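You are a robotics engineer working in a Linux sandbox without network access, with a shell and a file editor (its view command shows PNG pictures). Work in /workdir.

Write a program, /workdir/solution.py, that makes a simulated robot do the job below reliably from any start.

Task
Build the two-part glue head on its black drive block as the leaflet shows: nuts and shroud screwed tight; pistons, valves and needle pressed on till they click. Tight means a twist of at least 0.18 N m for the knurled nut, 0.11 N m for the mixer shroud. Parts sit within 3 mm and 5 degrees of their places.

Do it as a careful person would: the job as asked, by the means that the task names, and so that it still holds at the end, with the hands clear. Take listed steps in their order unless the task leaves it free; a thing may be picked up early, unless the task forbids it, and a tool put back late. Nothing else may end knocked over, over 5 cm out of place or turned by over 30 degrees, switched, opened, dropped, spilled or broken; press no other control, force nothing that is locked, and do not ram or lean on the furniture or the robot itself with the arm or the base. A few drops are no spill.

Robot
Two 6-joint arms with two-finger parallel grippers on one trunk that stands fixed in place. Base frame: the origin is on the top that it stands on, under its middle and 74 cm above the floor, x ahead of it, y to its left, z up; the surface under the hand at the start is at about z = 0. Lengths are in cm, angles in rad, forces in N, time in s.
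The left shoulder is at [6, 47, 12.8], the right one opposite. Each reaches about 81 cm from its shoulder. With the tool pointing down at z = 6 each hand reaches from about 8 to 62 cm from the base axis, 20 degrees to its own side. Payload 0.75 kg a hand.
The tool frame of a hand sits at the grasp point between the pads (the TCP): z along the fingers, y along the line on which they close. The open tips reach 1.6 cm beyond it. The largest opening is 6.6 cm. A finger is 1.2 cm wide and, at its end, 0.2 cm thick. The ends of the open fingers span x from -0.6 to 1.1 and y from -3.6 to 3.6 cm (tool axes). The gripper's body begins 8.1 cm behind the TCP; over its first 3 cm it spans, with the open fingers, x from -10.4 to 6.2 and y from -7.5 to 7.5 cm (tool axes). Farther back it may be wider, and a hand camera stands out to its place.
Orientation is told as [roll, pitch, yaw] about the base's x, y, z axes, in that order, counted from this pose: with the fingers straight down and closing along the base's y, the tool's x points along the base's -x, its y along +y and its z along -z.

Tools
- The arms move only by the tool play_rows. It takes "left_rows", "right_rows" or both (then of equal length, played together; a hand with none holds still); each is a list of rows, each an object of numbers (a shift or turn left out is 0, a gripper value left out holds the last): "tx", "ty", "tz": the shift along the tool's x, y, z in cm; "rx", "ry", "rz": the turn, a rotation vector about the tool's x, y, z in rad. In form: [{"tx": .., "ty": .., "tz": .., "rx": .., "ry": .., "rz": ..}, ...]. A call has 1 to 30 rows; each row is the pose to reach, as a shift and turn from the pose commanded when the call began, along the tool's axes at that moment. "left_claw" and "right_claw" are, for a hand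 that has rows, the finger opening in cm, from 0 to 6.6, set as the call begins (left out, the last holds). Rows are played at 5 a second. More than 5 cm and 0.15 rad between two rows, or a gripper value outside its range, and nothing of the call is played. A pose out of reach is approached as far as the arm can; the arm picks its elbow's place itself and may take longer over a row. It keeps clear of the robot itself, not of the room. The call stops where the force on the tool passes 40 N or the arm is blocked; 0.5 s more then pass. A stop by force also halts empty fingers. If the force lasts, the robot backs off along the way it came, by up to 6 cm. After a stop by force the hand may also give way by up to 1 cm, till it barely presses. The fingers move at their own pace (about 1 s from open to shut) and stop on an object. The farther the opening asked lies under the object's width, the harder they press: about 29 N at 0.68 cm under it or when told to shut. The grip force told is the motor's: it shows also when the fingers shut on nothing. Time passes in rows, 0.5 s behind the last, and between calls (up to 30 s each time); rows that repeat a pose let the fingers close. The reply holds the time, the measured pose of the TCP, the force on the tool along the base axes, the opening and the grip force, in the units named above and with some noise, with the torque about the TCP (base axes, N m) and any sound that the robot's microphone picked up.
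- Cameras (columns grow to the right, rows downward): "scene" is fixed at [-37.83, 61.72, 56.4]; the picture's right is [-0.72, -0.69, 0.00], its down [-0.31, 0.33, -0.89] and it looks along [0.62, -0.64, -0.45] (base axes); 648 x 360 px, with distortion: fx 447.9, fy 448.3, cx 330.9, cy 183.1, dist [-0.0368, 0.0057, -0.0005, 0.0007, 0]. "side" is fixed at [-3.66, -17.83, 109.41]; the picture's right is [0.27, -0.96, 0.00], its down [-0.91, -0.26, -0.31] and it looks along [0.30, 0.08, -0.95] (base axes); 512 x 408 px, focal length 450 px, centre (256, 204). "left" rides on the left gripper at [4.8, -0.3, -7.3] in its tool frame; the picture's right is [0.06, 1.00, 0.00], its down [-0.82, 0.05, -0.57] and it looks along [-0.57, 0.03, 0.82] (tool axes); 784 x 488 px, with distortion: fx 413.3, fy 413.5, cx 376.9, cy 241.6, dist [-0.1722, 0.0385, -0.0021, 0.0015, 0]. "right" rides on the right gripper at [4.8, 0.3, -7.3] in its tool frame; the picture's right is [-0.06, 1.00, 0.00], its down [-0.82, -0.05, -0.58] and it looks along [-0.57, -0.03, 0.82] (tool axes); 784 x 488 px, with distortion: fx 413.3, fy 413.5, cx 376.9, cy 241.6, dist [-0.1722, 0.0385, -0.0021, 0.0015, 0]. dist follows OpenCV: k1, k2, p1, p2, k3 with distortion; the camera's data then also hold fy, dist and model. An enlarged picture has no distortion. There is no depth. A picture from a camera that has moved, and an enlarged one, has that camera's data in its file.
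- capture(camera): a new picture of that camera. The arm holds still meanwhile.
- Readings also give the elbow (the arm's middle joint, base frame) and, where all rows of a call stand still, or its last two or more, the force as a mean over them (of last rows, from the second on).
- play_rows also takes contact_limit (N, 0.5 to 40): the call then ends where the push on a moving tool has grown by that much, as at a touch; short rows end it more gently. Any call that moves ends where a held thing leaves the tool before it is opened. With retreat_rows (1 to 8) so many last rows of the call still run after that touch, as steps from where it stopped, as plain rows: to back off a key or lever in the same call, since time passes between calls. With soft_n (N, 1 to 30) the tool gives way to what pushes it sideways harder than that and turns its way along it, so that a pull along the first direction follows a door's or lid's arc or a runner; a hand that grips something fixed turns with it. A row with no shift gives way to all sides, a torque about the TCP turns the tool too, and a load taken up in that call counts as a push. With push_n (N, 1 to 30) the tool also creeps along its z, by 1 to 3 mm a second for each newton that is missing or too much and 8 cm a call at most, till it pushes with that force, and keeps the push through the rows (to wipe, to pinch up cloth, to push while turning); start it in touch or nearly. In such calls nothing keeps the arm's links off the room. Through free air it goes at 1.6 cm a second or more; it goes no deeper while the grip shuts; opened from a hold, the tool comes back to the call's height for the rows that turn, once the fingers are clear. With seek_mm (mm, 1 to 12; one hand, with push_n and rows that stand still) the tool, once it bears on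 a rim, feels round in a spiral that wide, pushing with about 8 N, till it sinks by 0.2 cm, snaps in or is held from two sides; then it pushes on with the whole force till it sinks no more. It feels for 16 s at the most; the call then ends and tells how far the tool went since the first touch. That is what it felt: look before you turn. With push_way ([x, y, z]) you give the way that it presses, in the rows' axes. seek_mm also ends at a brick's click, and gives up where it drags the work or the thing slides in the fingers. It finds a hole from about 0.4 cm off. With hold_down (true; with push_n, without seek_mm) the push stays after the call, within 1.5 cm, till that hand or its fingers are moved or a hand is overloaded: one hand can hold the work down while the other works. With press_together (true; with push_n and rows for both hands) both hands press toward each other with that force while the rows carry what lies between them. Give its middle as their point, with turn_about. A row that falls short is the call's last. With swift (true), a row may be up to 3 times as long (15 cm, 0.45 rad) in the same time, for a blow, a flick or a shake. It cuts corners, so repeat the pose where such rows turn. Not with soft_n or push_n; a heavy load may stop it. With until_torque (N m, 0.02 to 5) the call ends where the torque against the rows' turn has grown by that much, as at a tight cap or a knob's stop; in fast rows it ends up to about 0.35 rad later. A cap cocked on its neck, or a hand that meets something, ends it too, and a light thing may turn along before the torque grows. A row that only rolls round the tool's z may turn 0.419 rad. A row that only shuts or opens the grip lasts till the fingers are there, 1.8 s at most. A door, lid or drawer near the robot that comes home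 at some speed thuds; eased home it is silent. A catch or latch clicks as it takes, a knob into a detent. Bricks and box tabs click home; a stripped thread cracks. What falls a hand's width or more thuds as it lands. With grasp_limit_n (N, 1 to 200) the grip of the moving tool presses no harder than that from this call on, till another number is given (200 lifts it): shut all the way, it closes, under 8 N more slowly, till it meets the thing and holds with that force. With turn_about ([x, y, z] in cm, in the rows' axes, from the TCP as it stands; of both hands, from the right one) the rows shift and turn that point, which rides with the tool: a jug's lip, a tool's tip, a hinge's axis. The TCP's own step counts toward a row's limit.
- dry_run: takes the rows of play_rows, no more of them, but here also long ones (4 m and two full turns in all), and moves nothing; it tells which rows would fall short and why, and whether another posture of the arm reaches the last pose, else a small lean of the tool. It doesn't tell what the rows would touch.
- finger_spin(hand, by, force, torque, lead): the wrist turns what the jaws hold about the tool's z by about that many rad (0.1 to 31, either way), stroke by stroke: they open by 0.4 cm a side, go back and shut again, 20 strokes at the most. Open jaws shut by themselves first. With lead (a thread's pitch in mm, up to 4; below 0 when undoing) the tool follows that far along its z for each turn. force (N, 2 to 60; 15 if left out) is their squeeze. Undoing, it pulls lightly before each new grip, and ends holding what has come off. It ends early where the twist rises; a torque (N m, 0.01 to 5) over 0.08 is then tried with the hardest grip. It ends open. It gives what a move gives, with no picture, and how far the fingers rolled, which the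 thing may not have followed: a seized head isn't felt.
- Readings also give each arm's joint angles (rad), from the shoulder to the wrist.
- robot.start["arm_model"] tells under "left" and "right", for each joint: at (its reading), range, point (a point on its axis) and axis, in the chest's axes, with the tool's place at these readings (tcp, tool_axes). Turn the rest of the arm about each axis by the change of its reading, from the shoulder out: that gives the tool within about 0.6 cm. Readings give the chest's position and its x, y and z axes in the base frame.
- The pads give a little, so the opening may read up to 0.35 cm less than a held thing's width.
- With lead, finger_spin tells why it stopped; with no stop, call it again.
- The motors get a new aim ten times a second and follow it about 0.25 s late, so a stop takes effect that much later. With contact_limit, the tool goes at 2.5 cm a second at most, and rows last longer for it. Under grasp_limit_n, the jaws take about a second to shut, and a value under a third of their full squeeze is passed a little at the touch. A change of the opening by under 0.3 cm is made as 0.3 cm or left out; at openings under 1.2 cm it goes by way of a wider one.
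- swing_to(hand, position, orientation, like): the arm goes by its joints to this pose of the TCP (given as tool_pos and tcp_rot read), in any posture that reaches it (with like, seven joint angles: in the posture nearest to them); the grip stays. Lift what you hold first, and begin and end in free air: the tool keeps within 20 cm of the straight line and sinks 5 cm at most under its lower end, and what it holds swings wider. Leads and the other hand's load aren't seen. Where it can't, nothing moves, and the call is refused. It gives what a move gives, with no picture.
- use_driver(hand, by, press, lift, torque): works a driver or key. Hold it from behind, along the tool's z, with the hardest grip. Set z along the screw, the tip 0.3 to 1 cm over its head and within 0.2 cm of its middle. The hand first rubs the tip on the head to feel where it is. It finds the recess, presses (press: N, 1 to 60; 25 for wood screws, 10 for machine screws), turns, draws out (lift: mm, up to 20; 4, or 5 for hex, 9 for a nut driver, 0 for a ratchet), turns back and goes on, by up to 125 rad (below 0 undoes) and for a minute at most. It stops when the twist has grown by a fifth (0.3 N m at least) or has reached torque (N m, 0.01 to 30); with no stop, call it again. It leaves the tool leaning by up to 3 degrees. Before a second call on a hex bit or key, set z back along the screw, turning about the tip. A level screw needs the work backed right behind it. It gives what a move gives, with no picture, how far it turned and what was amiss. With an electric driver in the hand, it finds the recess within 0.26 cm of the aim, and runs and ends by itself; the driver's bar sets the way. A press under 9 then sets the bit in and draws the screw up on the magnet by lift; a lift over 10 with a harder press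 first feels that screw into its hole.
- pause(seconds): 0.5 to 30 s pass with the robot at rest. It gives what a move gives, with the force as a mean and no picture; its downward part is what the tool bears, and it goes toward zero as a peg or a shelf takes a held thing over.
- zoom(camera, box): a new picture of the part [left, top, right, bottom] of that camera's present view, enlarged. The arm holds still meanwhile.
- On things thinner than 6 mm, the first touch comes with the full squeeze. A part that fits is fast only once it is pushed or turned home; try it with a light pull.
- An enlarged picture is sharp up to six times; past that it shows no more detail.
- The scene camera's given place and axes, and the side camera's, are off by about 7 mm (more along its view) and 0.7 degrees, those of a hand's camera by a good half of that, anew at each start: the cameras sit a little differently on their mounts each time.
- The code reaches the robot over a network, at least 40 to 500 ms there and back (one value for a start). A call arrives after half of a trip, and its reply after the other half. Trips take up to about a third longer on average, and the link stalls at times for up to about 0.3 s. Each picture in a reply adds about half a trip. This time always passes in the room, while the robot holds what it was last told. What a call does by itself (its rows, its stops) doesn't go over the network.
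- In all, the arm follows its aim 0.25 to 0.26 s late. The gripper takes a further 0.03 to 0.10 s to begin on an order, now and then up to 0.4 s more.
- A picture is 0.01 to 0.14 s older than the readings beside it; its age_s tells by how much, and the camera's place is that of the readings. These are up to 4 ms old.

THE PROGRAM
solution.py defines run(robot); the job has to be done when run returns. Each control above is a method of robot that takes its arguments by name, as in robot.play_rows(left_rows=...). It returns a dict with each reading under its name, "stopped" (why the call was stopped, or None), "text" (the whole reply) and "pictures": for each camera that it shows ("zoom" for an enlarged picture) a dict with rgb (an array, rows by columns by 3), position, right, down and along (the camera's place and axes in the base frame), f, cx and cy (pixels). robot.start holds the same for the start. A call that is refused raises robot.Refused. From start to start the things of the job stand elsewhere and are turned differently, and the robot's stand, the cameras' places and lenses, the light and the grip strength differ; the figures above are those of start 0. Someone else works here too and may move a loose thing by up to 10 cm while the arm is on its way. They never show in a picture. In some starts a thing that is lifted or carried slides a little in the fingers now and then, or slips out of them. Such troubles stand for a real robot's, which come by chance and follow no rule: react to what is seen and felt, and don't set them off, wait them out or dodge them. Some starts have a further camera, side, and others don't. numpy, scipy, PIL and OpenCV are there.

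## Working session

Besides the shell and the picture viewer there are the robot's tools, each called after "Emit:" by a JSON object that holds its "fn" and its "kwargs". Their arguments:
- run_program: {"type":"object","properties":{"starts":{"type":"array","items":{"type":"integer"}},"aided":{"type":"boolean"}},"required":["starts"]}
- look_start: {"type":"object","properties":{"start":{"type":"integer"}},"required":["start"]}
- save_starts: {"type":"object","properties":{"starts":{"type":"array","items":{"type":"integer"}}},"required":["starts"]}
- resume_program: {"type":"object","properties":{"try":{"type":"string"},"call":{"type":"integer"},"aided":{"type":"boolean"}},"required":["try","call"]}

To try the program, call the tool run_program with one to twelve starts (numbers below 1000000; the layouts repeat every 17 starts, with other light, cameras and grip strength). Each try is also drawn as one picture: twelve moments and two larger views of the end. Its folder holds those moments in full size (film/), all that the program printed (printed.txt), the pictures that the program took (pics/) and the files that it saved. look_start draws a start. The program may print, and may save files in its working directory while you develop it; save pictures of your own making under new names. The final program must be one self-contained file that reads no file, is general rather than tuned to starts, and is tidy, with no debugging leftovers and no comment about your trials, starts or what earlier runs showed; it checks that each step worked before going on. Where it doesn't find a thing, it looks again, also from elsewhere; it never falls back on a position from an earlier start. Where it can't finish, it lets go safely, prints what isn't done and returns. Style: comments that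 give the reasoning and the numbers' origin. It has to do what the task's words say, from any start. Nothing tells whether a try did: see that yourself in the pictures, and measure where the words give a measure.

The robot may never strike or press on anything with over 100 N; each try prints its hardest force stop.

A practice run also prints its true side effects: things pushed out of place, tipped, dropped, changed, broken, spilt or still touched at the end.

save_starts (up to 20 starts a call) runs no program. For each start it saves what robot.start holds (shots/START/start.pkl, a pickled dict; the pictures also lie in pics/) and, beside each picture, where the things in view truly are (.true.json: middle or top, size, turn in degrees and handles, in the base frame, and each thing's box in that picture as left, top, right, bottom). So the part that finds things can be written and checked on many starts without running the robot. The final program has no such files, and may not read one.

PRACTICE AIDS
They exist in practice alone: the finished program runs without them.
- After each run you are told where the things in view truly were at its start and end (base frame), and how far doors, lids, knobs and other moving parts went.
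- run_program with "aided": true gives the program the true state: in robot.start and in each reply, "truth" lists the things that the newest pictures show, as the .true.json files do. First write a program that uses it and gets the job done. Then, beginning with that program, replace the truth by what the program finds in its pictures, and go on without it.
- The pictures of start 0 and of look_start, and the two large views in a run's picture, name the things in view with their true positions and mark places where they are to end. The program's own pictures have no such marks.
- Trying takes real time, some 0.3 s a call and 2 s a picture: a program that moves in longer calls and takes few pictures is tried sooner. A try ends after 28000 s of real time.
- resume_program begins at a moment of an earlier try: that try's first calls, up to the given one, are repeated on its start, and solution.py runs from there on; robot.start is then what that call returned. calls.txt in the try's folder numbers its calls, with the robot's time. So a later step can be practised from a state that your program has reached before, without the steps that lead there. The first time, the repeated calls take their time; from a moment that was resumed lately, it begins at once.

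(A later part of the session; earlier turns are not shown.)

```bash
cd /workdir && wc -l src/*.py && ls runs | tail -30 && cat dev/lg.sh
```

```text
    19 src/00_head.py
   129 src/10_geometry.py
   230 src/20_arm.py
   206 src/30_things.py
   111 src/35_room.py
   161 src/40_grasps.py
   113 src/50_view.py
    60 src/55_fit.py
   152 src/56_find.py
    40 src/58_calibrate.py
   195 src/60_cell.py
   192 src/70_handling.py
   135 src/75_screwing.py
   198 src/80_job.py
  1941 total
024_start3
025_start12
025_start4
025_start7
026_start12
026_start2
026_start5
027_start0
027_start1
027_start10
027_start11
027_start3
027_start4
027_start6
027_start7
027_start8
027_start9
028_start14
029_start10
029_start11
029_start12
029_start13
029_start14
029_start15
029_start16
029_start2
029_start5
029_start6
029_start8
029_start9
#!/bin/bash
# lg.sh RUN from to : log lines by call number
awk -v a=${2:-0} -v b=${3:-9999} '$1+0>=a && $1+0<=b' /workdir/runs/$1/log.txt | grep -v " find \|^[0-9]* cal\|first" | sed 's/  */ /g; s/\[ /[/g; s/ \]/]/g; s/-0\. /0 /g; s/\b0\././g' | cut -c1-150
```

```bash
cd /workdir && cat src/70_handling.py
```

```text
# ---------------------------------------------------------------- handling a part

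HOVER = 1.3   # how high a part's foot stops over its seat's mouth while it is measured
# Snaps take about 12 N, and from about 17 N on a part slides between the pads.
GRIP_BEARS = 14.5


class Lost(Trouble):
    """A part is not where it was thought to be."""


def widest(arm, room, tool, width):
    """The opening that leaves most room on both sides of the fingers at this tool pose."""
    openings = np.minimum(width + np.array([SPARE, 1.2, 2.]), OPEN)
    clear = room.clearance(arm, np.tile(arm.solve(tool), (3, 1)), openings)
    return openings[np.argmax(np.minimum(clear, (openings - width) / 2) + 1e-3 * openings)]


def lookout(arm, room, above, part, opening):
    """A posture at or behind the pose above a part, from which the camera has the part well in its picture."""
    for back in 0, 2, 4, 7:
        tool = above @ pose(-back * Z)
        x, y, z = carry(inverse(tool @ arm.mount), part.middle)
        q = arm.solve(tool)
        if abs(y / z) < .36 and joint_room(q) > 0 and (not back or room.clearance(arm, q, opening)[0] > .5):
            return q
    return arm.solve(above)


class Hand:
    """One arm at work on one part, from taking it to letting it go."""

    def __init__(self, cell, part, plan):
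        self.cell, self.part, self.plan, self.arm = cell, part, plan, plan.arm
        self.held = None   # the part's pose in the tool's frame
        self.width = 0.    # the opening with the part between the pads
        self.room = cell.room(part)

    def take(self):
        """Takes a last look at the part, grips and lifts it.  Tells False if the plan no longer fits its place."""
        cell, arm, part, plan = self.cell, self.arm, self.part, self.plan
        tool = plan.start @ plan.grasp.pose
        opening = widest(arm, self.room, tool, plan.grasp.width)
        cell.park(cell.other(arm))
        cell.travel(arm, lookout(arm, self.room, shifted(tool, Z * plan.lift), part, opening), opening)
        view = cell.picture(arm)
        fit = settle(part, [view], cell.known(part), .25)
        log('before', part, fit, view)  # DEV
        if fit.quality < .35:
            raise Lost('it is not where it was')
        if part.kind in (LARGE_PISTON, SMALL_PISTON):   # their ends can only be told apart from this near
            over = Thing(part.kind, fit.pose @ pose(Z * part.kind.height, about(0, np.pi)))
            other = settle(over, [view], cell.known(part), .1)
            log('flipped', part, other, view)  # DEV
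            fit = other if other.quality > fit.quality + .06 else fit
        moved, part.pose = fit.pose @ inverse(part.pose), fit.pose
        plan.start, before, tool = moved @ plan.start, tool, moved @ tool
        if np.linalg.norm(gap(tool, before) * np.repeat([1, 3], 3)) > .8:
            return False
        if np.hypot(*arm.miss(tool)[:2]) > .6:
            arm.slide(shifted(tool, Z * plan.lift))
        if not arm.arrive(tool):
            self.let_go(opening, plan.lift)
            raise Lost('the fingers did not get round it')
        held = inverse(arm.tool()) @ plan.start
        if plan.grasp.makeshift:   # the pads will square it up, and it is laid down that much turned
            askew = (heading_of(arm.tool()[:3, 1]) - heading_of(plan.start[:3, 2]) + np.pi / 4) % (np.pi / 2) - np.pi / 4
            start, plan.goal = (swung(where, Z * plan.grasp.hold, askew) for where in (plan.start, plan.goal))
            held = inverse(arm.tool()) @ start
        arm.grip(0, 5, grasp_limit_n=200)
        log('gripped', part, arm, tool)  # DEV
        least = .8 if plan.grasp.makeshift else plan.grasp.width - .45
        if not least < arm.opening < plan.grasp.width + .2:
            self.let_go(opening, plan.lift)
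            raise Lost('the fingers did not shut on it')
        # Shutting has drawn it to the middle between the pads.
        self.held, self.width = shifted(held, -Y * carry(held, Z * plan.grasp.hold)[1]), arm.opening
        arm.slide(shifted(tool, Z * plan.lift), 2)
        return True

    def holds(self):
        return self.held is not None and self.arm.opening > min(self.width - .3, .5 * self.width)

    def bring(self, where, height):
        """Carries the part to above a place, and sees there how it now sits in the fingers.  Gives the view."""
        arm = self.arm
        self.cell.travel(arm, arm.solve(shifted(where @ inverse(self.held), Z * height)), holding=(self.part, self.held))
        if not self.holds():
            raise Lost('it slipped out of the fingers')
        view = self.cell.picture(arm)
        # Between the pads it can shift, and swivel about the line on which they close.
        part = Thing(self.part.kind, view.tool @ self.held)
        pinch = pose(carry(part.pose, Z * self.plan.grasp.hold), view.tool[:3, :3])
        fit = Fit(part, [view], pinch, [.25, .05, .3, .02, .03, .02], starts=64)
        # A large slide or swivel needs clear evidence.  Seen end on, a swivel doesn't show at all.
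        end_on = abs(unit(part.middle - view.pose[:3, 3]) @ part.pose[:3, 2]) > .92
        for swivel, margin in (.02, .06), (.02 if end_on else .3, .12):
            if fit.quality < GOOD_FIT + .1:
                wide = Fit(part, [view], pinch, [.5, .06, .7, .02, swivel, .02], starts=160)
                fit = wide if wide.quality > fit.quality + margin else fit
        log('in hand', self.part, fit, view)  # DEV
        if fit.quality < (.2 if part.kind is MIXER else .33):   # the mixer's edges are faint
            raise Trouble('it is not seen in the fingers')
        self.held = inverse(view.tool) @ fit.pose
        return view

    def tool_for(self, where):
        """The tool pose that puts the part at a place."""
        tool = where @ inverse(self.held)
        q = self.arm.solve(tool)
        if joint_room(q) < -.03 or self.room.clearance(self.arm, q, self.arm.opening)[0] < -.35:
            raise Trouble('it has slid too far in the fingers')
        return tool

    def let_go(self, opening, rise):
        arm, self.held = self.arm, None
        arm.relax()
        arm.grip(opening, 3)
        arm.slide(shifted(arm.tool(), Z * rise), 2)

    def leave(self, where, rise):
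        """Lets go of the part, which is to stay at this place."""
        self.part.pose = where
        self.let_go(widest(self.arm, self.room, self.arm.tool(), self.plan.grasp.width), rise)

    def set_down(self, where, rise):
        """Puts the part on the table.  If the hand can't make up for how it has slid, it rights itself there."""
        self.bring(where, 2.)
        try:
            tool = self.tool_for(where)
        except Trouble:
            tool = where @ self.plan.grasp.pose
            tool = shifted(tool, -Z * min(carry(tool @ self.held, self.part.kind.rims[:, 0])[:, 2].min(), 0))
        self.arm.creep(tool, .1, self.held[:3, 3])
        self.leave(where, rise)

    def put_back(self):
        """Returns the part to where it was taken from, by feel, as it isn't known just how it is held."""
        arm, tool = self.arm, self.plan.start @ self.plan.grasp.pose
        self.cell.travel(arm, arm.solve(shifted(tool, Z * self.plan.lift)), holding=(self.part, self.held))
        for height in np.arange(self.plan.lift - .5, -.2, -.5):
            arm.slide(shifted(tool, Z * height))
            if arm.bearing() > TOUCH:
                break
        self.leave(self.plan.start, self.plan.lift)

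    def insert(self, step, anchor, attempt):
        """Brings the part over its seat, and feeds it in.  The seat is measured in the same picture as the part."""
        arm, part, seat = self.arm, self.part, self.plan.goal
        view = self.bring(seat, step.entry + HOVER)
        others = self.cell.known(part) + [Thing(part.kind, view.tool @ self.held)]
        fit = Fit(anchor, [view], view.pose, [.1, .1, .1, .004, .004, .004], others)
        log('anchor', anchor, fit, view)  # DEV
        if fit.quality > GOOD_FIT - .1:
            seat = fit.pose @ inverse(anchor.pose) @ seat
        # After two misses the measurement is in doubt, most of all along the line of sight.
        aside = unit(view.pose[:3, 2] * [1, 1, 0]) * .16 * (0, 0, 1, -1)[attempt]
        goal, foot = self.tool_for(shifted(seat, aside)), self.held[:3, 3]
        arm.clicked = False
        arm.creep(shifted(goal, Z * (step.entry + .25)), .04, foot)
        for depth in -.03, .2:
            if arm.bearing() < TOUCH:
                arm.nudge(shifted(goal, Z * (step.entry - depth)), foot)
            log('entry', part, arm, goal, foot)  # DEV

        def height():
            return -arm.miss(goal, foot)[2]

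        # A soft arm that is sent 6 mm on presses with a few newtons only, if the part stands on a rim.
        for level in np.linspace(max(step.entry - .6, step.rest), step.rest, 1 + int(step.entry / 2)):
            arm.follow(arm.line(shifted(goal, Z * level), .38), .4, free=False)
            log('down', part, arm, goal, foot)  # DEV
            if height() > level + .3 and not arm.clicked:
                arm.press(8, goal, foot)
                log('shove', part, arm, goal, foot)  # DEV
                if height() > max(level + .3, step.entry - .25) and not arm.clicked:
                    raise Trouble('it did not go in')
        for force in step.forces:
            if step.clicks:
                over = arm.clicked or height() < -.2 or step.flat_top and arm.bearing() > GRIP_BEARS
            else:
                over = height() < step.rest + .12
            if over:
                break
            arm.press(force, goal, foot)
            log('press %d' % force, part, arm, goal, foot)  # DEV
        # What hasn't clicked may stay, if it is well in its hole and can be pushed from above.
        if not arm.clicked and (height() > step.rest + (.65 if step.flat_top else .3)
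                                or step.clicks and not step.flat_top):
            raise Trouble('it did not go home')
        part.home = step.clicks and arm.clicked
        self.leave(shifted(self.plan.goal, Z * (.4 if step.clicks and not part.home else step.rest)), self.plan.rise)
```

```bash
cd /workdir && cat src/80_job.py src/75_screwing.py
```

```text
# ---------------------------------------------------------------- the job

class Step:
    """One part's seat in the block's frame, and how deep it goes in after the first touch (entry).

    flat_top: whether it can be pushed home from above.  rest: how high it sits before it is screwed
    down by so many turns, with the pads at the height turn_at, to this torque.
    """

    def __init__(self, kind, y, z, entry, clicks=False, flat_top=False, rest=0., turns=0., turn_at=0., torque=0.):
        self.kind, self.seat, self.entry, self.clicks, self.flat_top = kind, pose([0, y, z]), entry, clicks, flat_top
        self.rest, self.turns, self.turn_at, self.torque = rest, turns, turn_at, torque
        self.forces = (9, 12, 15, 18, 21, 24, 27) if clicks else (7,) if turns else (7, 11, 15)
        self.part = None


def leaflet_steps():
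    """The torques lie well over those asked for, as their reading is noisy."""
    return [Step(LARGE_PISTON, 2.1, 4.6, 1., True, True), Step(SMALL_PISTON, -2.1, 4.6, 1., True, True),
            Step(RESIN_BARREL, 2.1, 3.4, 3.), Step(HARDENER_BARREL, -2.1, 3.4, 3.), Step(MANIFOLD, 0, 7.9, 3.2),
            *[Step(NUT, y, 10.4, 1.2, rest=.6, turns=6.1, turn_at=1.1, torque=.29) for y in (6.4, -6.4)],
            *[Step(VALVE, y, 9.2, 1.2, True, True) for y in (2.9, -2.9)],
            Step(MIXER, 0, 12.96, .94), Step(SHROUD, 0, 12.13, 7.6, rest=.5, turns=3., turn_at=3.2, torque=.19),
            Step(NEEDLE, 0, 18.8, .9, True)]


MAX_TROUBLES = 9   # with one part, before the job is given up


class Job:
    def __init__(self, robot):
        self.cell, self.steps = Cell(robot), leaflet_steps()

    def seat(self, step):
        return self.cell.block.pose @ step.seat

    def entered(self, step):
        """Whether a part is in or on its seat, though perhaps not home."""
        T = inverse(self.seat(step)) @ step.part.pose
        return np.hypot(*T[:2, 3]) < .4 and T[2, 2] > .98 and -.5 < T[2, 3] < step.entry + .3

    def parts(self):
        return [step.part for step in self.steps]

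    def built_before(self, step):
        return [Thing(other.kind, self.seat(other)) for other in self.steps[:self.steps.index(step)]]

    def make_way(self, step):
        """Moves a part to a free place if it would be hard to get at once the steps before it are done."""
        cell, built = self.cell, self.built_before(step)
        then, bare = (Station(cell.arms, cell.room(*self.parts(), also=things), proper_grasps(step.kind), step.kind,
                              step.part.pose).costs.min() for things in (built, []))
        return then < min(bare + 3, 8) or self.move(step, cell.room(step.part, also=built))

    def clear_round(self, step):
        """Moves away the nearest loose part that may keep the hands from this one."""
        def distance(other):
            return np.linalg.norm(other.part.middle - step.part.middle) - other.kind.radius

        for other in sorted(self.steps[self.steps.index(step) + 1:], key=distance):
            later = self.cell.room(other.part, also=self.built_before(other))
            if distance(other) < 9 and self.persist(other, lambda: self.move(other, later), 1):
                return

    def move(self, step, later=None):
        """Takes a part one leg towards its seat, or to a stopover that is free `later`.  Tells whether it did."""
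        cell, part = self.cell, step.part
        plan = Carry(cell.arms, cell.room(part), part.kind, part.pose, self.seat(step), step.entry + HOVER, later,
                     whim=min(.5 * part.troubles, 2))
        log('plan', part, plan)  # DEV
        if np.isinf(plan.cost):
            if not later:
                self.clear_round(step)
            raise Lost('no hand can take it')
        if self.entered(step):
            plan.lift = max(plan.lift, step.entry + HOVER)
        hand = Hand(cell, part, plan)
        try:
            if not hand.take():
                return False
            if plan.to_seat:
                self.feed(hand, step)
            else:
                hand.set_down(plan.goal, plan.rise)
            return True
        except Trouble:
            if hand.held is None:
                raise
            if hand.holds():
                hand.put_back()
                raise
            part.pose = hand.arm.tool() @ hand.held
            hand.arm.slide(shifted(hand.arm.tool(), 2 * Z))
            raise Lost('it slipped out of the fingers')

    def feed(self, hand, step):
        """Tries a few times to insert the part that a hand holds, measuring anew each time."""
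        manifold = next(part for part in self.parts() if part.kind is MANIFOLD)
        anchor = manifold if manifold.home and step.kind is not NUT else self.cell.block
        for attempt in range(4):
            try:
                return hand.insert(step, anchor, attempt)
            except Trouble as why:
                log('trouble', why)  # DEV
                if not hand.holds():
                    raise
                height = (hand.arm.tool() @ hand.held)[2, 3] - hand.plan.goal[2, 3]
                if height < step.entry + .8:
                    hand.arm.relax()
                    hand.arm.slide(shifted(hand.arm.tool(), Z * (step.entry + HOVER - height)))
                elif attempt:
                    raise
        raise Trouble('it does not go in')

    def check(self, step):
        """Sees whether a part that has no click or thread to tell it has gone all the way down."""
        cell, part = self.cell, step.part
        views = [cell.picture(min(cell.arms, key=lambda arm: np.linalg.norm(arm.tool()[:3, 3] - part.middle)))]
        fit = on_seat(cell, part, views)
        if not fit or abs(fit.motion[2]) > .2:
            fit = on_seat(cell, part, views + [cell.look_at(part.middle, (17, 23), whim=2.)])
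        if not fit:
            raise Lost('it is not on its seat')
        part.home = fit.pose[2, 3] < self.seat(step)[2, 3] + .25
        if not part.home:
            part.pose = fit.pose
            raise Trouble('it stands too high')

    def locate(self, step):
        """Finds a part again.  If it was last at its seat it may well be in it."""
        cell, part, seat = self.cell, step.part, self.seat(step)
        near = part.middle
        if np.linalg.norm((near - seat[:3, 3])[:2]) < 2:
            views = [cell.look_at(carry(seat, Z * part.kind.height), (17, 23), whim=3.) for _ in range(2)]
            if not self.entered(step):
                part.pose = shifted(seat @ pose(), Z * max(step.rest, .4 * step.clicks))
            fit = on_seat(cell, part, views, .5)
            if fit:
                part.pose = shifted(part.pose, Z * fit.motion[2])
                return
        part.turned = 0.
        cell.find_again(part, near)

    def advance(self, step):
        """Does what a part needs next.  Tells whether it is home."""
        part = step.part
        if self.entered(step) and step.turns:
            Screwing(self.cell, part, step).run()
        elif self.entered(step) and step.flat_top and part.pushes < 2:
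            part.pushes += 1
            push_home(self.cell, part)
        elif self.move(step) and self.entered(step):
            part.pushes = 0
            if not step.turns and not step.clicks:
                self.check(step)
        return part.home

    def persist(self, step, action, patience):
        """Repeats an action till it tells that it is finished, finding its part again if need be.  Tells if it is."""
        step.part.troubles, lost = 0, False
        for _ in range(8 + 3 * patience):
            try:
                if lost:
                    self.locate(step)
                    lost = False
                if action():
                    return True
            except Trouble as why:
                log('trouble', why)  # DEV
                step.part.troubles, lost, self.why = step.part.troubles + 1, lost or isinstance(why, Lost), why
                if step.part.troubles > patience:
                    break
        return False

    def build(self):
        cell = self.cell
        cell.survey()
        for step in self.steps:   # of two parts that are alike, the one farther left goes to the left seat
            step.part = max((thing for thing in cell.known(*self.parts()) if thing.kind is step.kind),
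                            key=lambda thing: thing.middle[1])
        log('surveyed', self)  # DEV
        for step in self.steps[1:]:
            self.persist(step, lambda: self.make_way(step), 3)
        for step in self.steps:
            if not self.persist(step, lambda: self.advance(step), MAX_TROUBLES):
                raise Trouble(f'{step.kind.name}: {self.why}')
            step.part.pose = self.seat(step)
            log('done', self, step)  # DEV


def run(robot):
    job = Job(robot)
    try:
        job.build()
    except Trouble as why:
        print(f'Stopped: {why}.')
        print('Not done:', ', '.join(step.kind.name for step in job.steps if not (step.part and step.part.home)))
    job.cell.park(*job.cell.arms)
# ---------------------------------------------------------------- pressing and screwing what sits on its seat

STROKE = 5.5                      # rad: nearly the whole range of the last joint
TIPS = np.array([.25, 0, 1.6])    # the middle of the shut fingers' ends


def upright_hand(cell, part, height, point, opening, rolls):
    """The arm and tool pose that bring a point of the tool to a height on a part, as upright as reach allows.

    The hand has room there at each of these angles of the last joint, and stands at the first.
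    """
    choices, spot, room = [], carry(part.pose, Z * height), cell.room(part)
    for arm, lean in itertools.product(cell.arms, (0, .05, .1, .15, .2, .26, .33)):
        tools = pose(spot, about(2, np.arange(0, 6.28, .4)) @ about(1, lean) @ TOOL_DOWN) @ pose(-Z * point[2])
        q = arm.solve(np.array([shifted(tools, Z * up) for up in (0, 4)]))
        q[..., 5] = 0
        for spare, posture in zip(joint_room(q).min(0), q[0]):
            if spare > 0:
                awkward = max(1 - spare / .08, 0) + 2 * max(1.1 - posture[2], 0)
                choices.append((20 * lean + awkward + part.troubles * .5 * CHANCE.random(), arm, posture))
    for _, arm, posture in sorted(choices, key=lambda choice: choice[0]):
        sweep = posture + np.outer(np.multiply(rolls, arm.chain.mirror), np.eye(6)[5])
        if room.clearance(arm, sweep, opening).min() > 0:
            return arm, arm.tool(sweep[0]) @ pose(-point * [1, 1, 0])
    raise Trouble('no hand gets at it from above')


def on_seat(cell, part, views, doubt=.3):
    """Fits a part on its seat, where it can't be far off sideways but may stand too high.  None if it isn't there."""
    others = cell.known(part)
    fit = Fit(part, views, pose(part.pose[:3, 3]), [.08, .08, doubt, .03, .03, 1e-3], others, starts=48)
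    # Edges and colour together come to over 1 where the part is, and to under 0.8 on a bare seat.
    fit.colour = own_colour(Thing(part.kind, fit.pose), views, others)
    log('seated', part, fit, views[-1])  # DEV
    return fit if fit.quality + fit.colour > .9 else None


def hover_over(cell, arm, tool, rise, opening, part):
    """Takes a hand to above a tool pose at a seated part.  Gives that pose as the picture from there corrects it."""
    cell.park(cell.other(arm))
    cell.travel(arm, arm.solve(shifted(tool, Z * rise)), opening)
    fit = on_seat(cell, part, [cell.picture(arm)])
    if not fit:
        raise Lost('it is not on its seat')
    top = Z * part.kind.height
    return shifted(tool, carry(fit.pose, top) - carry(part.pose, top))


def push_home(cell, part):
    """Presses a part down with the shut fingertips till it clicks: they can't slide off it as a grip would."""
    arm, tool = upright_hand(cell, part, part.kind.height, TIPS, 0., [0.])
    tool = hover_over(cell, arm, tool, 3., 3., part)
    arm.grip(0, 4)
    arm.clicked = False
    arm.creep(shifted(tool, -.2 * Z), .06, TIPS)
    for force in range(7, 29, 3):
        if arm.clicked or np.hypot(*arm.miss(tool, TIPS)[:2]) > .45:
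            break
        arm.press(force, tool, TIPS)
        log('push %d' % force, part, arm, tool, TIPS)  # DEV
    arm.relax()
    arm.slide(shifted(arm.tool(), 3 * Z), 2)
    part.home = arm.clicked
    if not part.home:
        raise Trouble('it did not click')


class Screwing:
    """Runs a part down its thread with a light grip, stroke by stroke, and tightens it with a firm one."""

    def __init__(self, cell, part, step):
        self.part, self.step = part, step
        self.opening, self.rise = part.kind.width + 1, part.kind.height - step.turn_at + 2.5
        self.arm, tool = upright_hand(cell, part, step.turn_at, Z, self.opening, np.linspace(-.5, .5, 14) * STROKE)
        tool = hover_over(cell, self.arm, tool, self.rise, self.opening, part)
        self.grasp = inverse(part.pose) @ tool @ pose(rotation=about(2, STROKE / 2))   # with the last joint at 0

    def run_down(self):
        """The share of its thread that the part has run down."""
        return np.clip(self.part.turned / (2 * np.pi * self.step.turns), 0, 1)

    def take_anew(self, roll):
        """Opens, winds the wrist to an angle and finds the part's middle again, from which the soft arm drifts."""
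        arm = self.arm
        arm.roll(roll - arm.chain.mirror * arm.q[5], self.opening, 3)
        goal = self.part.pose @ self.grasp @ pose(rotation=about(2, roll))
        miss = arm.miss(goal, Z)
        if (np.hypot(*miss[:2]) > .15 or abs(miss[2]) > .25) and not arm.arrive(goal, Z):
            raise Trouble('the fingers did not get round it')

    def stroke(self, way, **options):
        """Turns the part by a whole stroke, down (1) or up (-1).  Tells whether something stopped it."""
        arm, part = self.arm, self.part
        self.take_anew(-way * STROKE / 2)
        angle, down = arm.q[5], self.run_down()
        through = arm.roll(way * STROKE, 0, 5, **options)
        part.turned += way * abs(arm.q[5] - angle)
        part.pose = shifted(part.pose, Z * self.step.rest * (down - self.run_down()))
        log('stroke', part, arm, part.pose @ self.grasp, part.turned)  # DEV
        if abs(arm.opening - part.kind.width) > .4:
            raise Trouble('the fingers slid off it')
        return not through

    def tighten(self):
        """Small turns, each of which adds some 0.04 N m.  One reading is noisy, so two have to agree."""
        arm = self.arm
        arm.relax()
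        self.take_anew(-1.5)
        arm.grip(0, 5, grasp_limit_n=200)
        twists = [0.]
        while len(twists) < 20:
            arm.roll(.06 if twists[-1] < self.step.torque else .01)
            twists.append(-arm.torque @ arm.tool()[:3, 2])
            log('twist', self.part, arm, self.part.pose @ self.grasp, self.part.turned)  # DEV
            if np.mean(twists[-2:]) > self.step.torque:
                return True
        return False

    def run(self):
        arm, part = self.arm, self.part
        try:
            for _ in range(int(self.step.turns * 2 * np.pi / STROKE) + 6):
                if self.stroke(1, until_torque=.07, grasp_limit_n=14) and self.tighten():
                    part.home = self.run_down() > .7
                    if part.home:
                        return
                    while part.turned > 0:   # tight so soon, it has caught askew
                        self.stroke(-1, grasp_limit_n=200)
                    part.turned = 0.
                    raise Trouble('its thread jammed')
            raise Trouble('it did not get tight')
        finally:
            arm.relax()
            arm.grip(self.opening, 3)
            arm.slide(shifted(arm.tool(), Z * self.rise), 2)
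```

```bash
cd /workdir && for s in 13 16 12 6 9 10 2 15; do echo == $s; grep -n "before\|flipped" runs/029_start$s/log.txt | head -8 | cut -c1-170; done; cat exp/dev.py
```

```text
== 13
37:67   before q 0.69 a 69 [-0.01  0.06  0.09] [ 0.   1.  -3.1] err [-0.06 -0.08  0.04] tilt 88/88 
41:82   before q 0.66 a 73 [ 0.02  0.03 -0.  ] [-0. -0.  0.] err [-0.07 -0.05 -0.09] tilt 0/0 
42:82   flipped q 0.75 a 63 [-0.  0. -0.] [-0. -0.  0.] err [-0.07 -0.05 -0.1 ] tilt 180/0 
44:84   before q 0.59 a 70 [-0.02  0.12  0.04] [-0.1  0.  -0. ] err [-0.1   0.07 -0.06] tilt 180/0 
45:84   flipped q 0.75 a 70 [-0.06 -0.13 -0.07] [ 0. -0.  0.] err [-0.15 -0.06 -0.13] tilt 0/0 
47:86   before q 0.67 a 74 [0.1  0.01 0.02] [-0. -0.  0.] err [-0.05 -0.05 -0.11] tilt 0/0 
48:86   flipped q 0.74 a 63 [-0.    0.    0.01] [-0. -0.  0.] err [-0.05 -0.05 -0.11] tilt 180/0 
50:88   before q 0.60 a 65 [-0.03  0.12  0.04] [-0.1  0.  -0. ] err [-0.08  0.07 -0.07] tilt 180/0 
== 16
42:78   before q 0.73 a 47 [ 0.04 -0.   -0.02] [ 0.  0. -0.] err [ 0.16  0.02 -0.11] tilt 0/0 
43:78   flipped q 0.82 a 36 [-0.    0.   -0.01] [-0. -0.  0.] err [ 0.15  0.02 -0.13] tilt 180/0 
45:81   before q 0.50 a 66 [-0.24 -0.07  0.06] [ 0.  -0.1  0. ] err [-0.09 -0.06 -0.07] tilt 180/0 
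46:81   flipped q 0.70 a 65 [ 0.16  0.04 -0.06] [-0.  0. -0.] err [ 0.07 -0.02 -0.13] tilt 0/0 
48:84   before q 0.72 a 47 [ 0.07  0.04 -0.01] [0. 0. 0.] err [ 0.14  0.02 -0.13] tilt 0/0 
49:84   flipped q 0.82 a 36 [-0.    0.   -0.01] [-0. -0.  0.] err [ 0.14  0.02 -0.14] tilt 180/0 
51:87   before q 0.49 a 72 [-0.21 -0.1   0.05] [ 0. -0.  0.] err [-0.06 -0.07 -0.09] tilt 180/0 
52:87   flipped q 0.66 a 71 [ 0.15  0.04 -0.07] [-0.   0.1 -0. ] err [ 0.08 -0.03 -0.16] tilt 0/0 
== 12
39:71   before q 0.71 a 74 [ 0.   -0.01 -0.02] [-0. -0.  0.] err [-0.05 -0.06 -0.11] tilt 0/0 
40:71   flipped q 0.75 a 63 [ 0.   -0.   -0.02] [-0. -0. -0.] err [-0.05 -0.06 -0.13] tilt 180/0 
52:104   before q 0.74 a 36 [-0.01  0.02  0.01] [ 0. -0.  0.] err [ 0.04  0.1  -0.08] tilt 0/0 
53:104   flipped q 0.85 a 29 [-0.  0.  0.] [-0. -0. -0.] err [ 0.04  0.1  -0.08] tilt 180/0 
55:106   before q 0.52 a 65 [-0.14  0.1   0.03] [-0. -0.  0.] err [-0.1   0.2  -0.06] tilt 180/0 
56:106   flipped q 0.69 a 64 [ 0.06 -0.04 -0.1 ] [ 0.  0. -0.] err [-0.04  0.16 -0.16] tilt 0/0 
58:108   before q 0.74 a 36 [ 0.09 -0.06  0.01] [-0.  0.  0.] err [ 0.05  0.1  -0.14] tilt 0/0 
59:108   flipped q 0.84 a 29 [-0.    0.    0.01] [-0. -0. -0.] err [ 0.05  0.1  -0.14] tilt 180/0 
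== 6
46:92   before q 0.67 a 45 [ 0.   -0.01 -0.04] [-0.  0. -0.] err [ 0.02 -0.05 -0.13] tilt 0/0 
47:92   flipped q 0.80 a 35 [ 0.   -0.   -0.02] [-0. -0.  0.] err [ 0.03 -0.05 -0.15] tilt 180/0 
49:94   before q 0.51 a 54 [-0.06  0.04 -0.07] [-0.1 -0.1  0. ] err [-0.04 -0.02 -0.22] tilt 180/0 
50:94   flipped q 0.70 a 53 [ 0.08 -0.08 -0.08] [ 0.  0. -0.] err [ 0.04 -0.09 -0.3 ] tilt 0/0 
52:96   before q 0.66 a 46 [-0.03  0.03  0.09] [-0. -0.  0.] err [ 0.01 -0.06 -0.21] tilt 0/0 
53:96   flipped q 0.79 a 35 [-0.01  0.    0.03] [-0. -0. -0.] err [ 0.01 -0.05 -0.18] tilt 180/0 
55:98   before q 0.48 a 48 [-0.05  0.04 -0.06] [-0.  -0.1  0. ] err [-0.04 -0.02 -0.23] tilt 180/0 
56:98   flipped q 0.69 a 49 [ 0.09 -0.08 -0.06] [0. 0. 0.] err [ 0.06 -0.1  -0.29] tilt 0/0 
== 9
42:79   before q 0.69 a 73 [ 0.05 -0.03 -0.01] [-0. -0.  0.] err [ 0.08 -0.1  -0.1 ] tilt 0/0 
43:79   flipped q 0.76 a 62 [-0.    0.   -0.01] [-0. -0. -0.] err [ 0.07 -0.1  -0.11] tilt 180/0 
45:81   before q 0.54 a 55 [-0.2   0.07  0.03] [-0.  -0.1  0. ] err [-0.12 -0.03 -0.08] tilt 180/0 
46:81   flipped q 0.78 a 56 [ 0.15 -0.06 -0.05] [ 0.  0. -0.] err [ 0.03 -0.09 -0.13] tilt 0/0 
48:83   before q 0.67 a 70 [ 0.07 -0.01  0.01] [-0. -0. -0.] err [ 0.09 -0.1  -0.12] tilt 0/0 
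49:83   flipped q 0.77 a 59 [-0.    0.01  0.01] [-0. -0. -0.] err [ 0.09 -0.09 -0.12] tilt 180/0 
51:85   before q 0.56 a 63 [-0.2   0.06  0.03] [-0.  -0.1  0. ] err [-0.11 -0.04 -0.08] tilt 180/0 
52:85   flipped q 0.79 a 62 [ 0.14 -0.06 -0.06] [ 0.  0. -0.] err [ 0.03 -0.09 -0.14] tilt 0/0 
== 10
47:99   before q 0.69 a 74 [-0.03  0.02  0.  ] [-0. -0.  0.] err [-0.06 -0.03 -0.09] tilt 0/0 
48:99   flipped q 0.74 a 63 [-0.   -0.   -0.01] [-0. -0.  0.] err [-0.06 -0.03 -0.1 ] tilt 180/0 
79:153   before q 0.43 a 46 [-0.12  0.15  0.04] [0. 0. 0.] err [-0.12  0.15  0.35] tilt 0/0 
80:153   flipped q 0.44 a 35 [-0.03  0.    0.01] [ 0. -0. -0.] err [-0.15  0.15  0.36] tilt 180/0 
93:180   before q 0.73 a 39 [-0.01 -0.    0.01] [0. 0. 0.] err [ 0.07  0.06 -0.08] tilt 0/0 
94:180   flipped q 0.85 a 32 [-0. -0.  0.] [ 0. -0. -0.] err [ 0.07  0.06 -0.08] tilt 180/0 
96:183   before q 0.52 a 70 [-0.14 -0.07  0.02] [ 0.1 -0.1  0. ] err [-0.07 -0.01 -0.05] tilt 180/0 
97:183   flipped q 0.70 a 69 [ 0.05  0.02 -0.11] [-0.  0.  0.] err [-0.03  0.02 -0.16] tilt 0/0 
== 2
38:69   before q 0.70 a 71 [-0.04  0.14  0.03] [ 0.   0.1 -7.5] err [-0.03  0.    0.08] tilt 88/88 
42:87   before q 0.71 a 48 [-0.01 -0.03 -0.01] [-0.  0. -0.] err [-0.01 -0.19 -0.1 ] tilt 0/0 
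43:87   flipped q 0.84 a 37 [-0.   -0.   -0.01] [0. 0. 0.] err [-0.01 -0.19 -0.11] tilt 180/0 
45:89   before q 0.82 a 35 [-0.01  0.   -0.01] [0. 0. 0.] err [-0.01 -0.19 -0.11] tilt 180/0 
46:89   flipped q 0.70 a 46 [ 0.   -0.    0.01] [0. 0. 0.] err [-0.01 -0.19 -0.11] tilt 0/0 
50:92   before q 0.82 a 35 [-0.  0. -0.] [ 0.  0. -0.] err [-0.02 -0.18 -0.11] tilt 180/0 
51:92   flipped q 0.71 a 46 [ 0.   -0.    0.01] [0. 0. 0.] err [-0.01 -0.19 -0.1 ] tilt 0/0 
58:96   before q 0.83 a 35 [ 0.01  0.   -0.  ] [ 0.  0. -0.] err [-0.   -0.18 -0.11] tilt 180/0 
== 15
36:65   before q 0.70 a 61 [-0.26 -0.06  0.2 ] [-0.   1.1  2.7] err [0.12 0.12 0.17] tilt 88/88 
40:82   before q 0.68 a 71 [-0.01 -0.02 -0.03] [-0. -0.  0.] err [-0.08 -0.11 -0.12] tilt 0/0 
41:82   flipped q 0.74 a 60 [ 0.   -0.   -0.02] [-0. -0. -0.] err [-0.08 -0.12 -0.14] tilt 180/0 
53:115   before q 0.68 a 61 [-0.07  0.01 -0.03] [-0. -0.  0.] err [-0.1   0.06 -0.12] tilt 0/0 
54:115   flipped q 0.71 a 53 [ 0.   -0.   -0.02] [-0. -0. -0.] err [-0.1   0.06 -0.14] tilt 180/0 
66:140   before q 0.63 a 81 [ 0.01 -0.01 -0.13] [-0.1 -0.1 -0. ] err [-0.03 -0.01 -0.16] tilt 0/0 
78:163   before q 0.69 a 84 [-0.12 -0.02 -0.04] [ 0.1 -0.  -0. ] err [-0.17  0.04 -0.07] tilt 0/0 
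89:198   before q 0.63 a 226 [-0.09 -0.02 -0.01] [-0.   0.1 -0.1] err [-0.07 -0.01 -0.09] tilt 0/0 
# development logging (appended to the program while developing)
import sys,time,traceback,pickle,os
np.set_printoptions(precision=2,suppress=True,linewidth=220)
class Rec:
    def __init__(s,robot): s.r=robot; s.start=robot.start; s.Refused=robot.Refused; s.n=0; s.truth=[]; s.clock=0; s.calls=[]
    def __getattr__(s,name):
        def f(**k):
            r=getattr(s.r,name)(**k); s.n+=1; s.clock=r.get('clock',s.clock)
            if name in('capture','zoom'): s.truth=r.get('truth') or []; s.npic=s.n
            s.calls.append((name,k,{a:b for a,b in r.items() if a not in('pictures','truth','text')}))
            x=[l[:110] for l in r['text'].split('\n') if 'heard' in l or 'stopped' in l or 'out of reach' in l]
            if x and 'torque grew' not in x[0]: out('   !',*x)
            return r
        return f
LOG=None; REC=None; JOB=None; EVENTS=[]; SUMMARY=[]
def out(*a):
    print(REC.n if REC else 0,*a,file=LOG,flush=True)
def aligned():
    B=JOB.cell.block.pose; b=B[:2,3]; N=np.array([min((14.5,19.5,24.5),key=lambda x:abs(x-b[0])),min((-8,-3,2,7),key=lambda y:abs(y-b[1])),0]); return B@pose(-N)
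def truth_of(kind,where):
    t=[o for o in REC.truth if o['name']==kind.name]
    if not t or JOB.cell.block is None: return None,None
    m=Thing(kind,where).middle; A=aligned(); o=min(t,key=lambda o:np.linalg.norm(carry(A,o['centre'])-m)); return m-carry(A,o['centre']),o
def versus(kind,where):
    e,o=truth_of(kind,where)
    return '' if o is None else 'err %s tilt %.0f/%s'%(e,np.degrees(np.arccos(where[2,2])),o['tilt'])
def state(view):
    a=view.arm; return dict(n=view.n,side=a.side,q=view.q,opening=view.opening,true=(a.true.offsets,a.true.upper,a.true.fore,a.true.shoulder),mount=a.mount,things=[(t.kind.name,t.pose) for t in JOB.cell.things],truth=view.truth)
def lean_of(G): return np.degrees(np.arccos(-G[2,2]))*np.sign(G[2,0]+1e-9)
def log(what,*a):
    if what=='picture':
        arm,view=a; view.n=REC.n; view.truth=REC.truth; d=gap(arm.tool(view.q),arm.tool()); EVENTS.append(('picture',state(view),d))
    elif what in('first','cal'): out(what,a[0] and 'q %.2f a %.0f'%(a[0].quality,a[0].amount))
    elif what=='recal': out(what,len(a[0]),np.percentile(a[0],[50,90,100]))
    elif what=='find': out(what,a[0].name,'; '.join('%s z%.1f c%.2f q%.2f s%.2f'%(Thing(a[0],f.pose).middle[:2],f.pose[2,2],f.colour,f.quality,f.score) for f in a[1][:2]))
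    elif what=='surveyed': out('surveyed at',REC.clock,'block',a[0].cell.block.pose[:2,3],'cpu %.0f'%time.process_time())
    elif what=='plan':
        part,c=a; out('PLAN',part.kind.name,part.middle,c.arm.side,'lean %.0f'%lean_of(c.grasp.pose),'*'*c.grasp.makeshift,'cost %.1f (%.1f %.1f)'%(c.cost,*c.c),'seat' if c.to_seat else ('stand' if c.goal[2,2]>.7 else 'lay',c.goal[:2,3]))
    elif what in('before','in hand','anchor','flipped','seated'):
        part,fit,view=a; m=getattr(fit,'motion',np.zeros(6)); col=getattr(fit,'colour',None)
        out(' ',what,'q %.2f a %.0f'%(fit.quality,fit.amount),m[:3],np.degrees(m[3:]).round(1),versus(part.kind,fit.pose),'' if col is None else 'c %.2f'%col)
        EVENTS.append((what,state(view),dict(kind=part.kind.name,prior=fit.thing.pose,pose=fit.pose,frame=fit.frame,play=fit.play,quality=fit.quality,others=[(t.kind.name,t.pose) for t in fit.others])))
    elif what=='gripped': part,arm,tool=a; out('  gripped',arm.opening,gap(arm.tool(),tool)[:3],'B %.0f'%arm.bearing())
    elif what in('stroke','twist'): part,arm,tool,x=a; out('   ',what,'%.2f tw %.2f'%(x,-arm.torque@arm.tool()[:3,2]),-arm.miss(tool,Z)[:3],arm.opening)
    elif what=='creep': EVENTS.append(('creep',dict(n=REC.n),(a[1],a[0].bearing(),a[0].bias.copy())))
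    elif what=='trouble': out('TROUBLE',repr(a[0])); SUMMARY.append('%d:%s'%(REC.n,str(a[0])[:28]))
    elif what=='done': out('DONE',a[1].kind.name,REC.clock)
    elif len(a)==4 and isinstance(a[1],Arm):
        part,arm,goal,foot=a; m=-arm.miss(goal,foot); out('   ',what,m[:3],np.degrees(m[3:5]).round(1),'B %.0f'%arm.bearing(),arm.opening,'CLICK'*arm.clicked)
    else: out(what,*a)
_run,_Job=run,Job
class Job(_Job):
    def __init__(s,robot):
        global JOB; JOB=s; _Job.__init__(s,robot)
def run(robot):
    global LOG,REC
    LOG=open('log.txt','w'); REC=Rec(robot)
    try: _run(REC)
    except Exception: traceback.print_exc(file=LOG); SUMMARY.append(traceback.format_exc()[-200:])
    finally:
        pickle.dump((EVENTS,REC.calls),open('events.pkl','wb')); LOG.flush()
        print('done',sum(bool(p and p.home) for p in JOB.parts()),'calls',REC.n,'cpu %.0f'%time.process_time(),'|'.join(SUMMARY)[:400])
```

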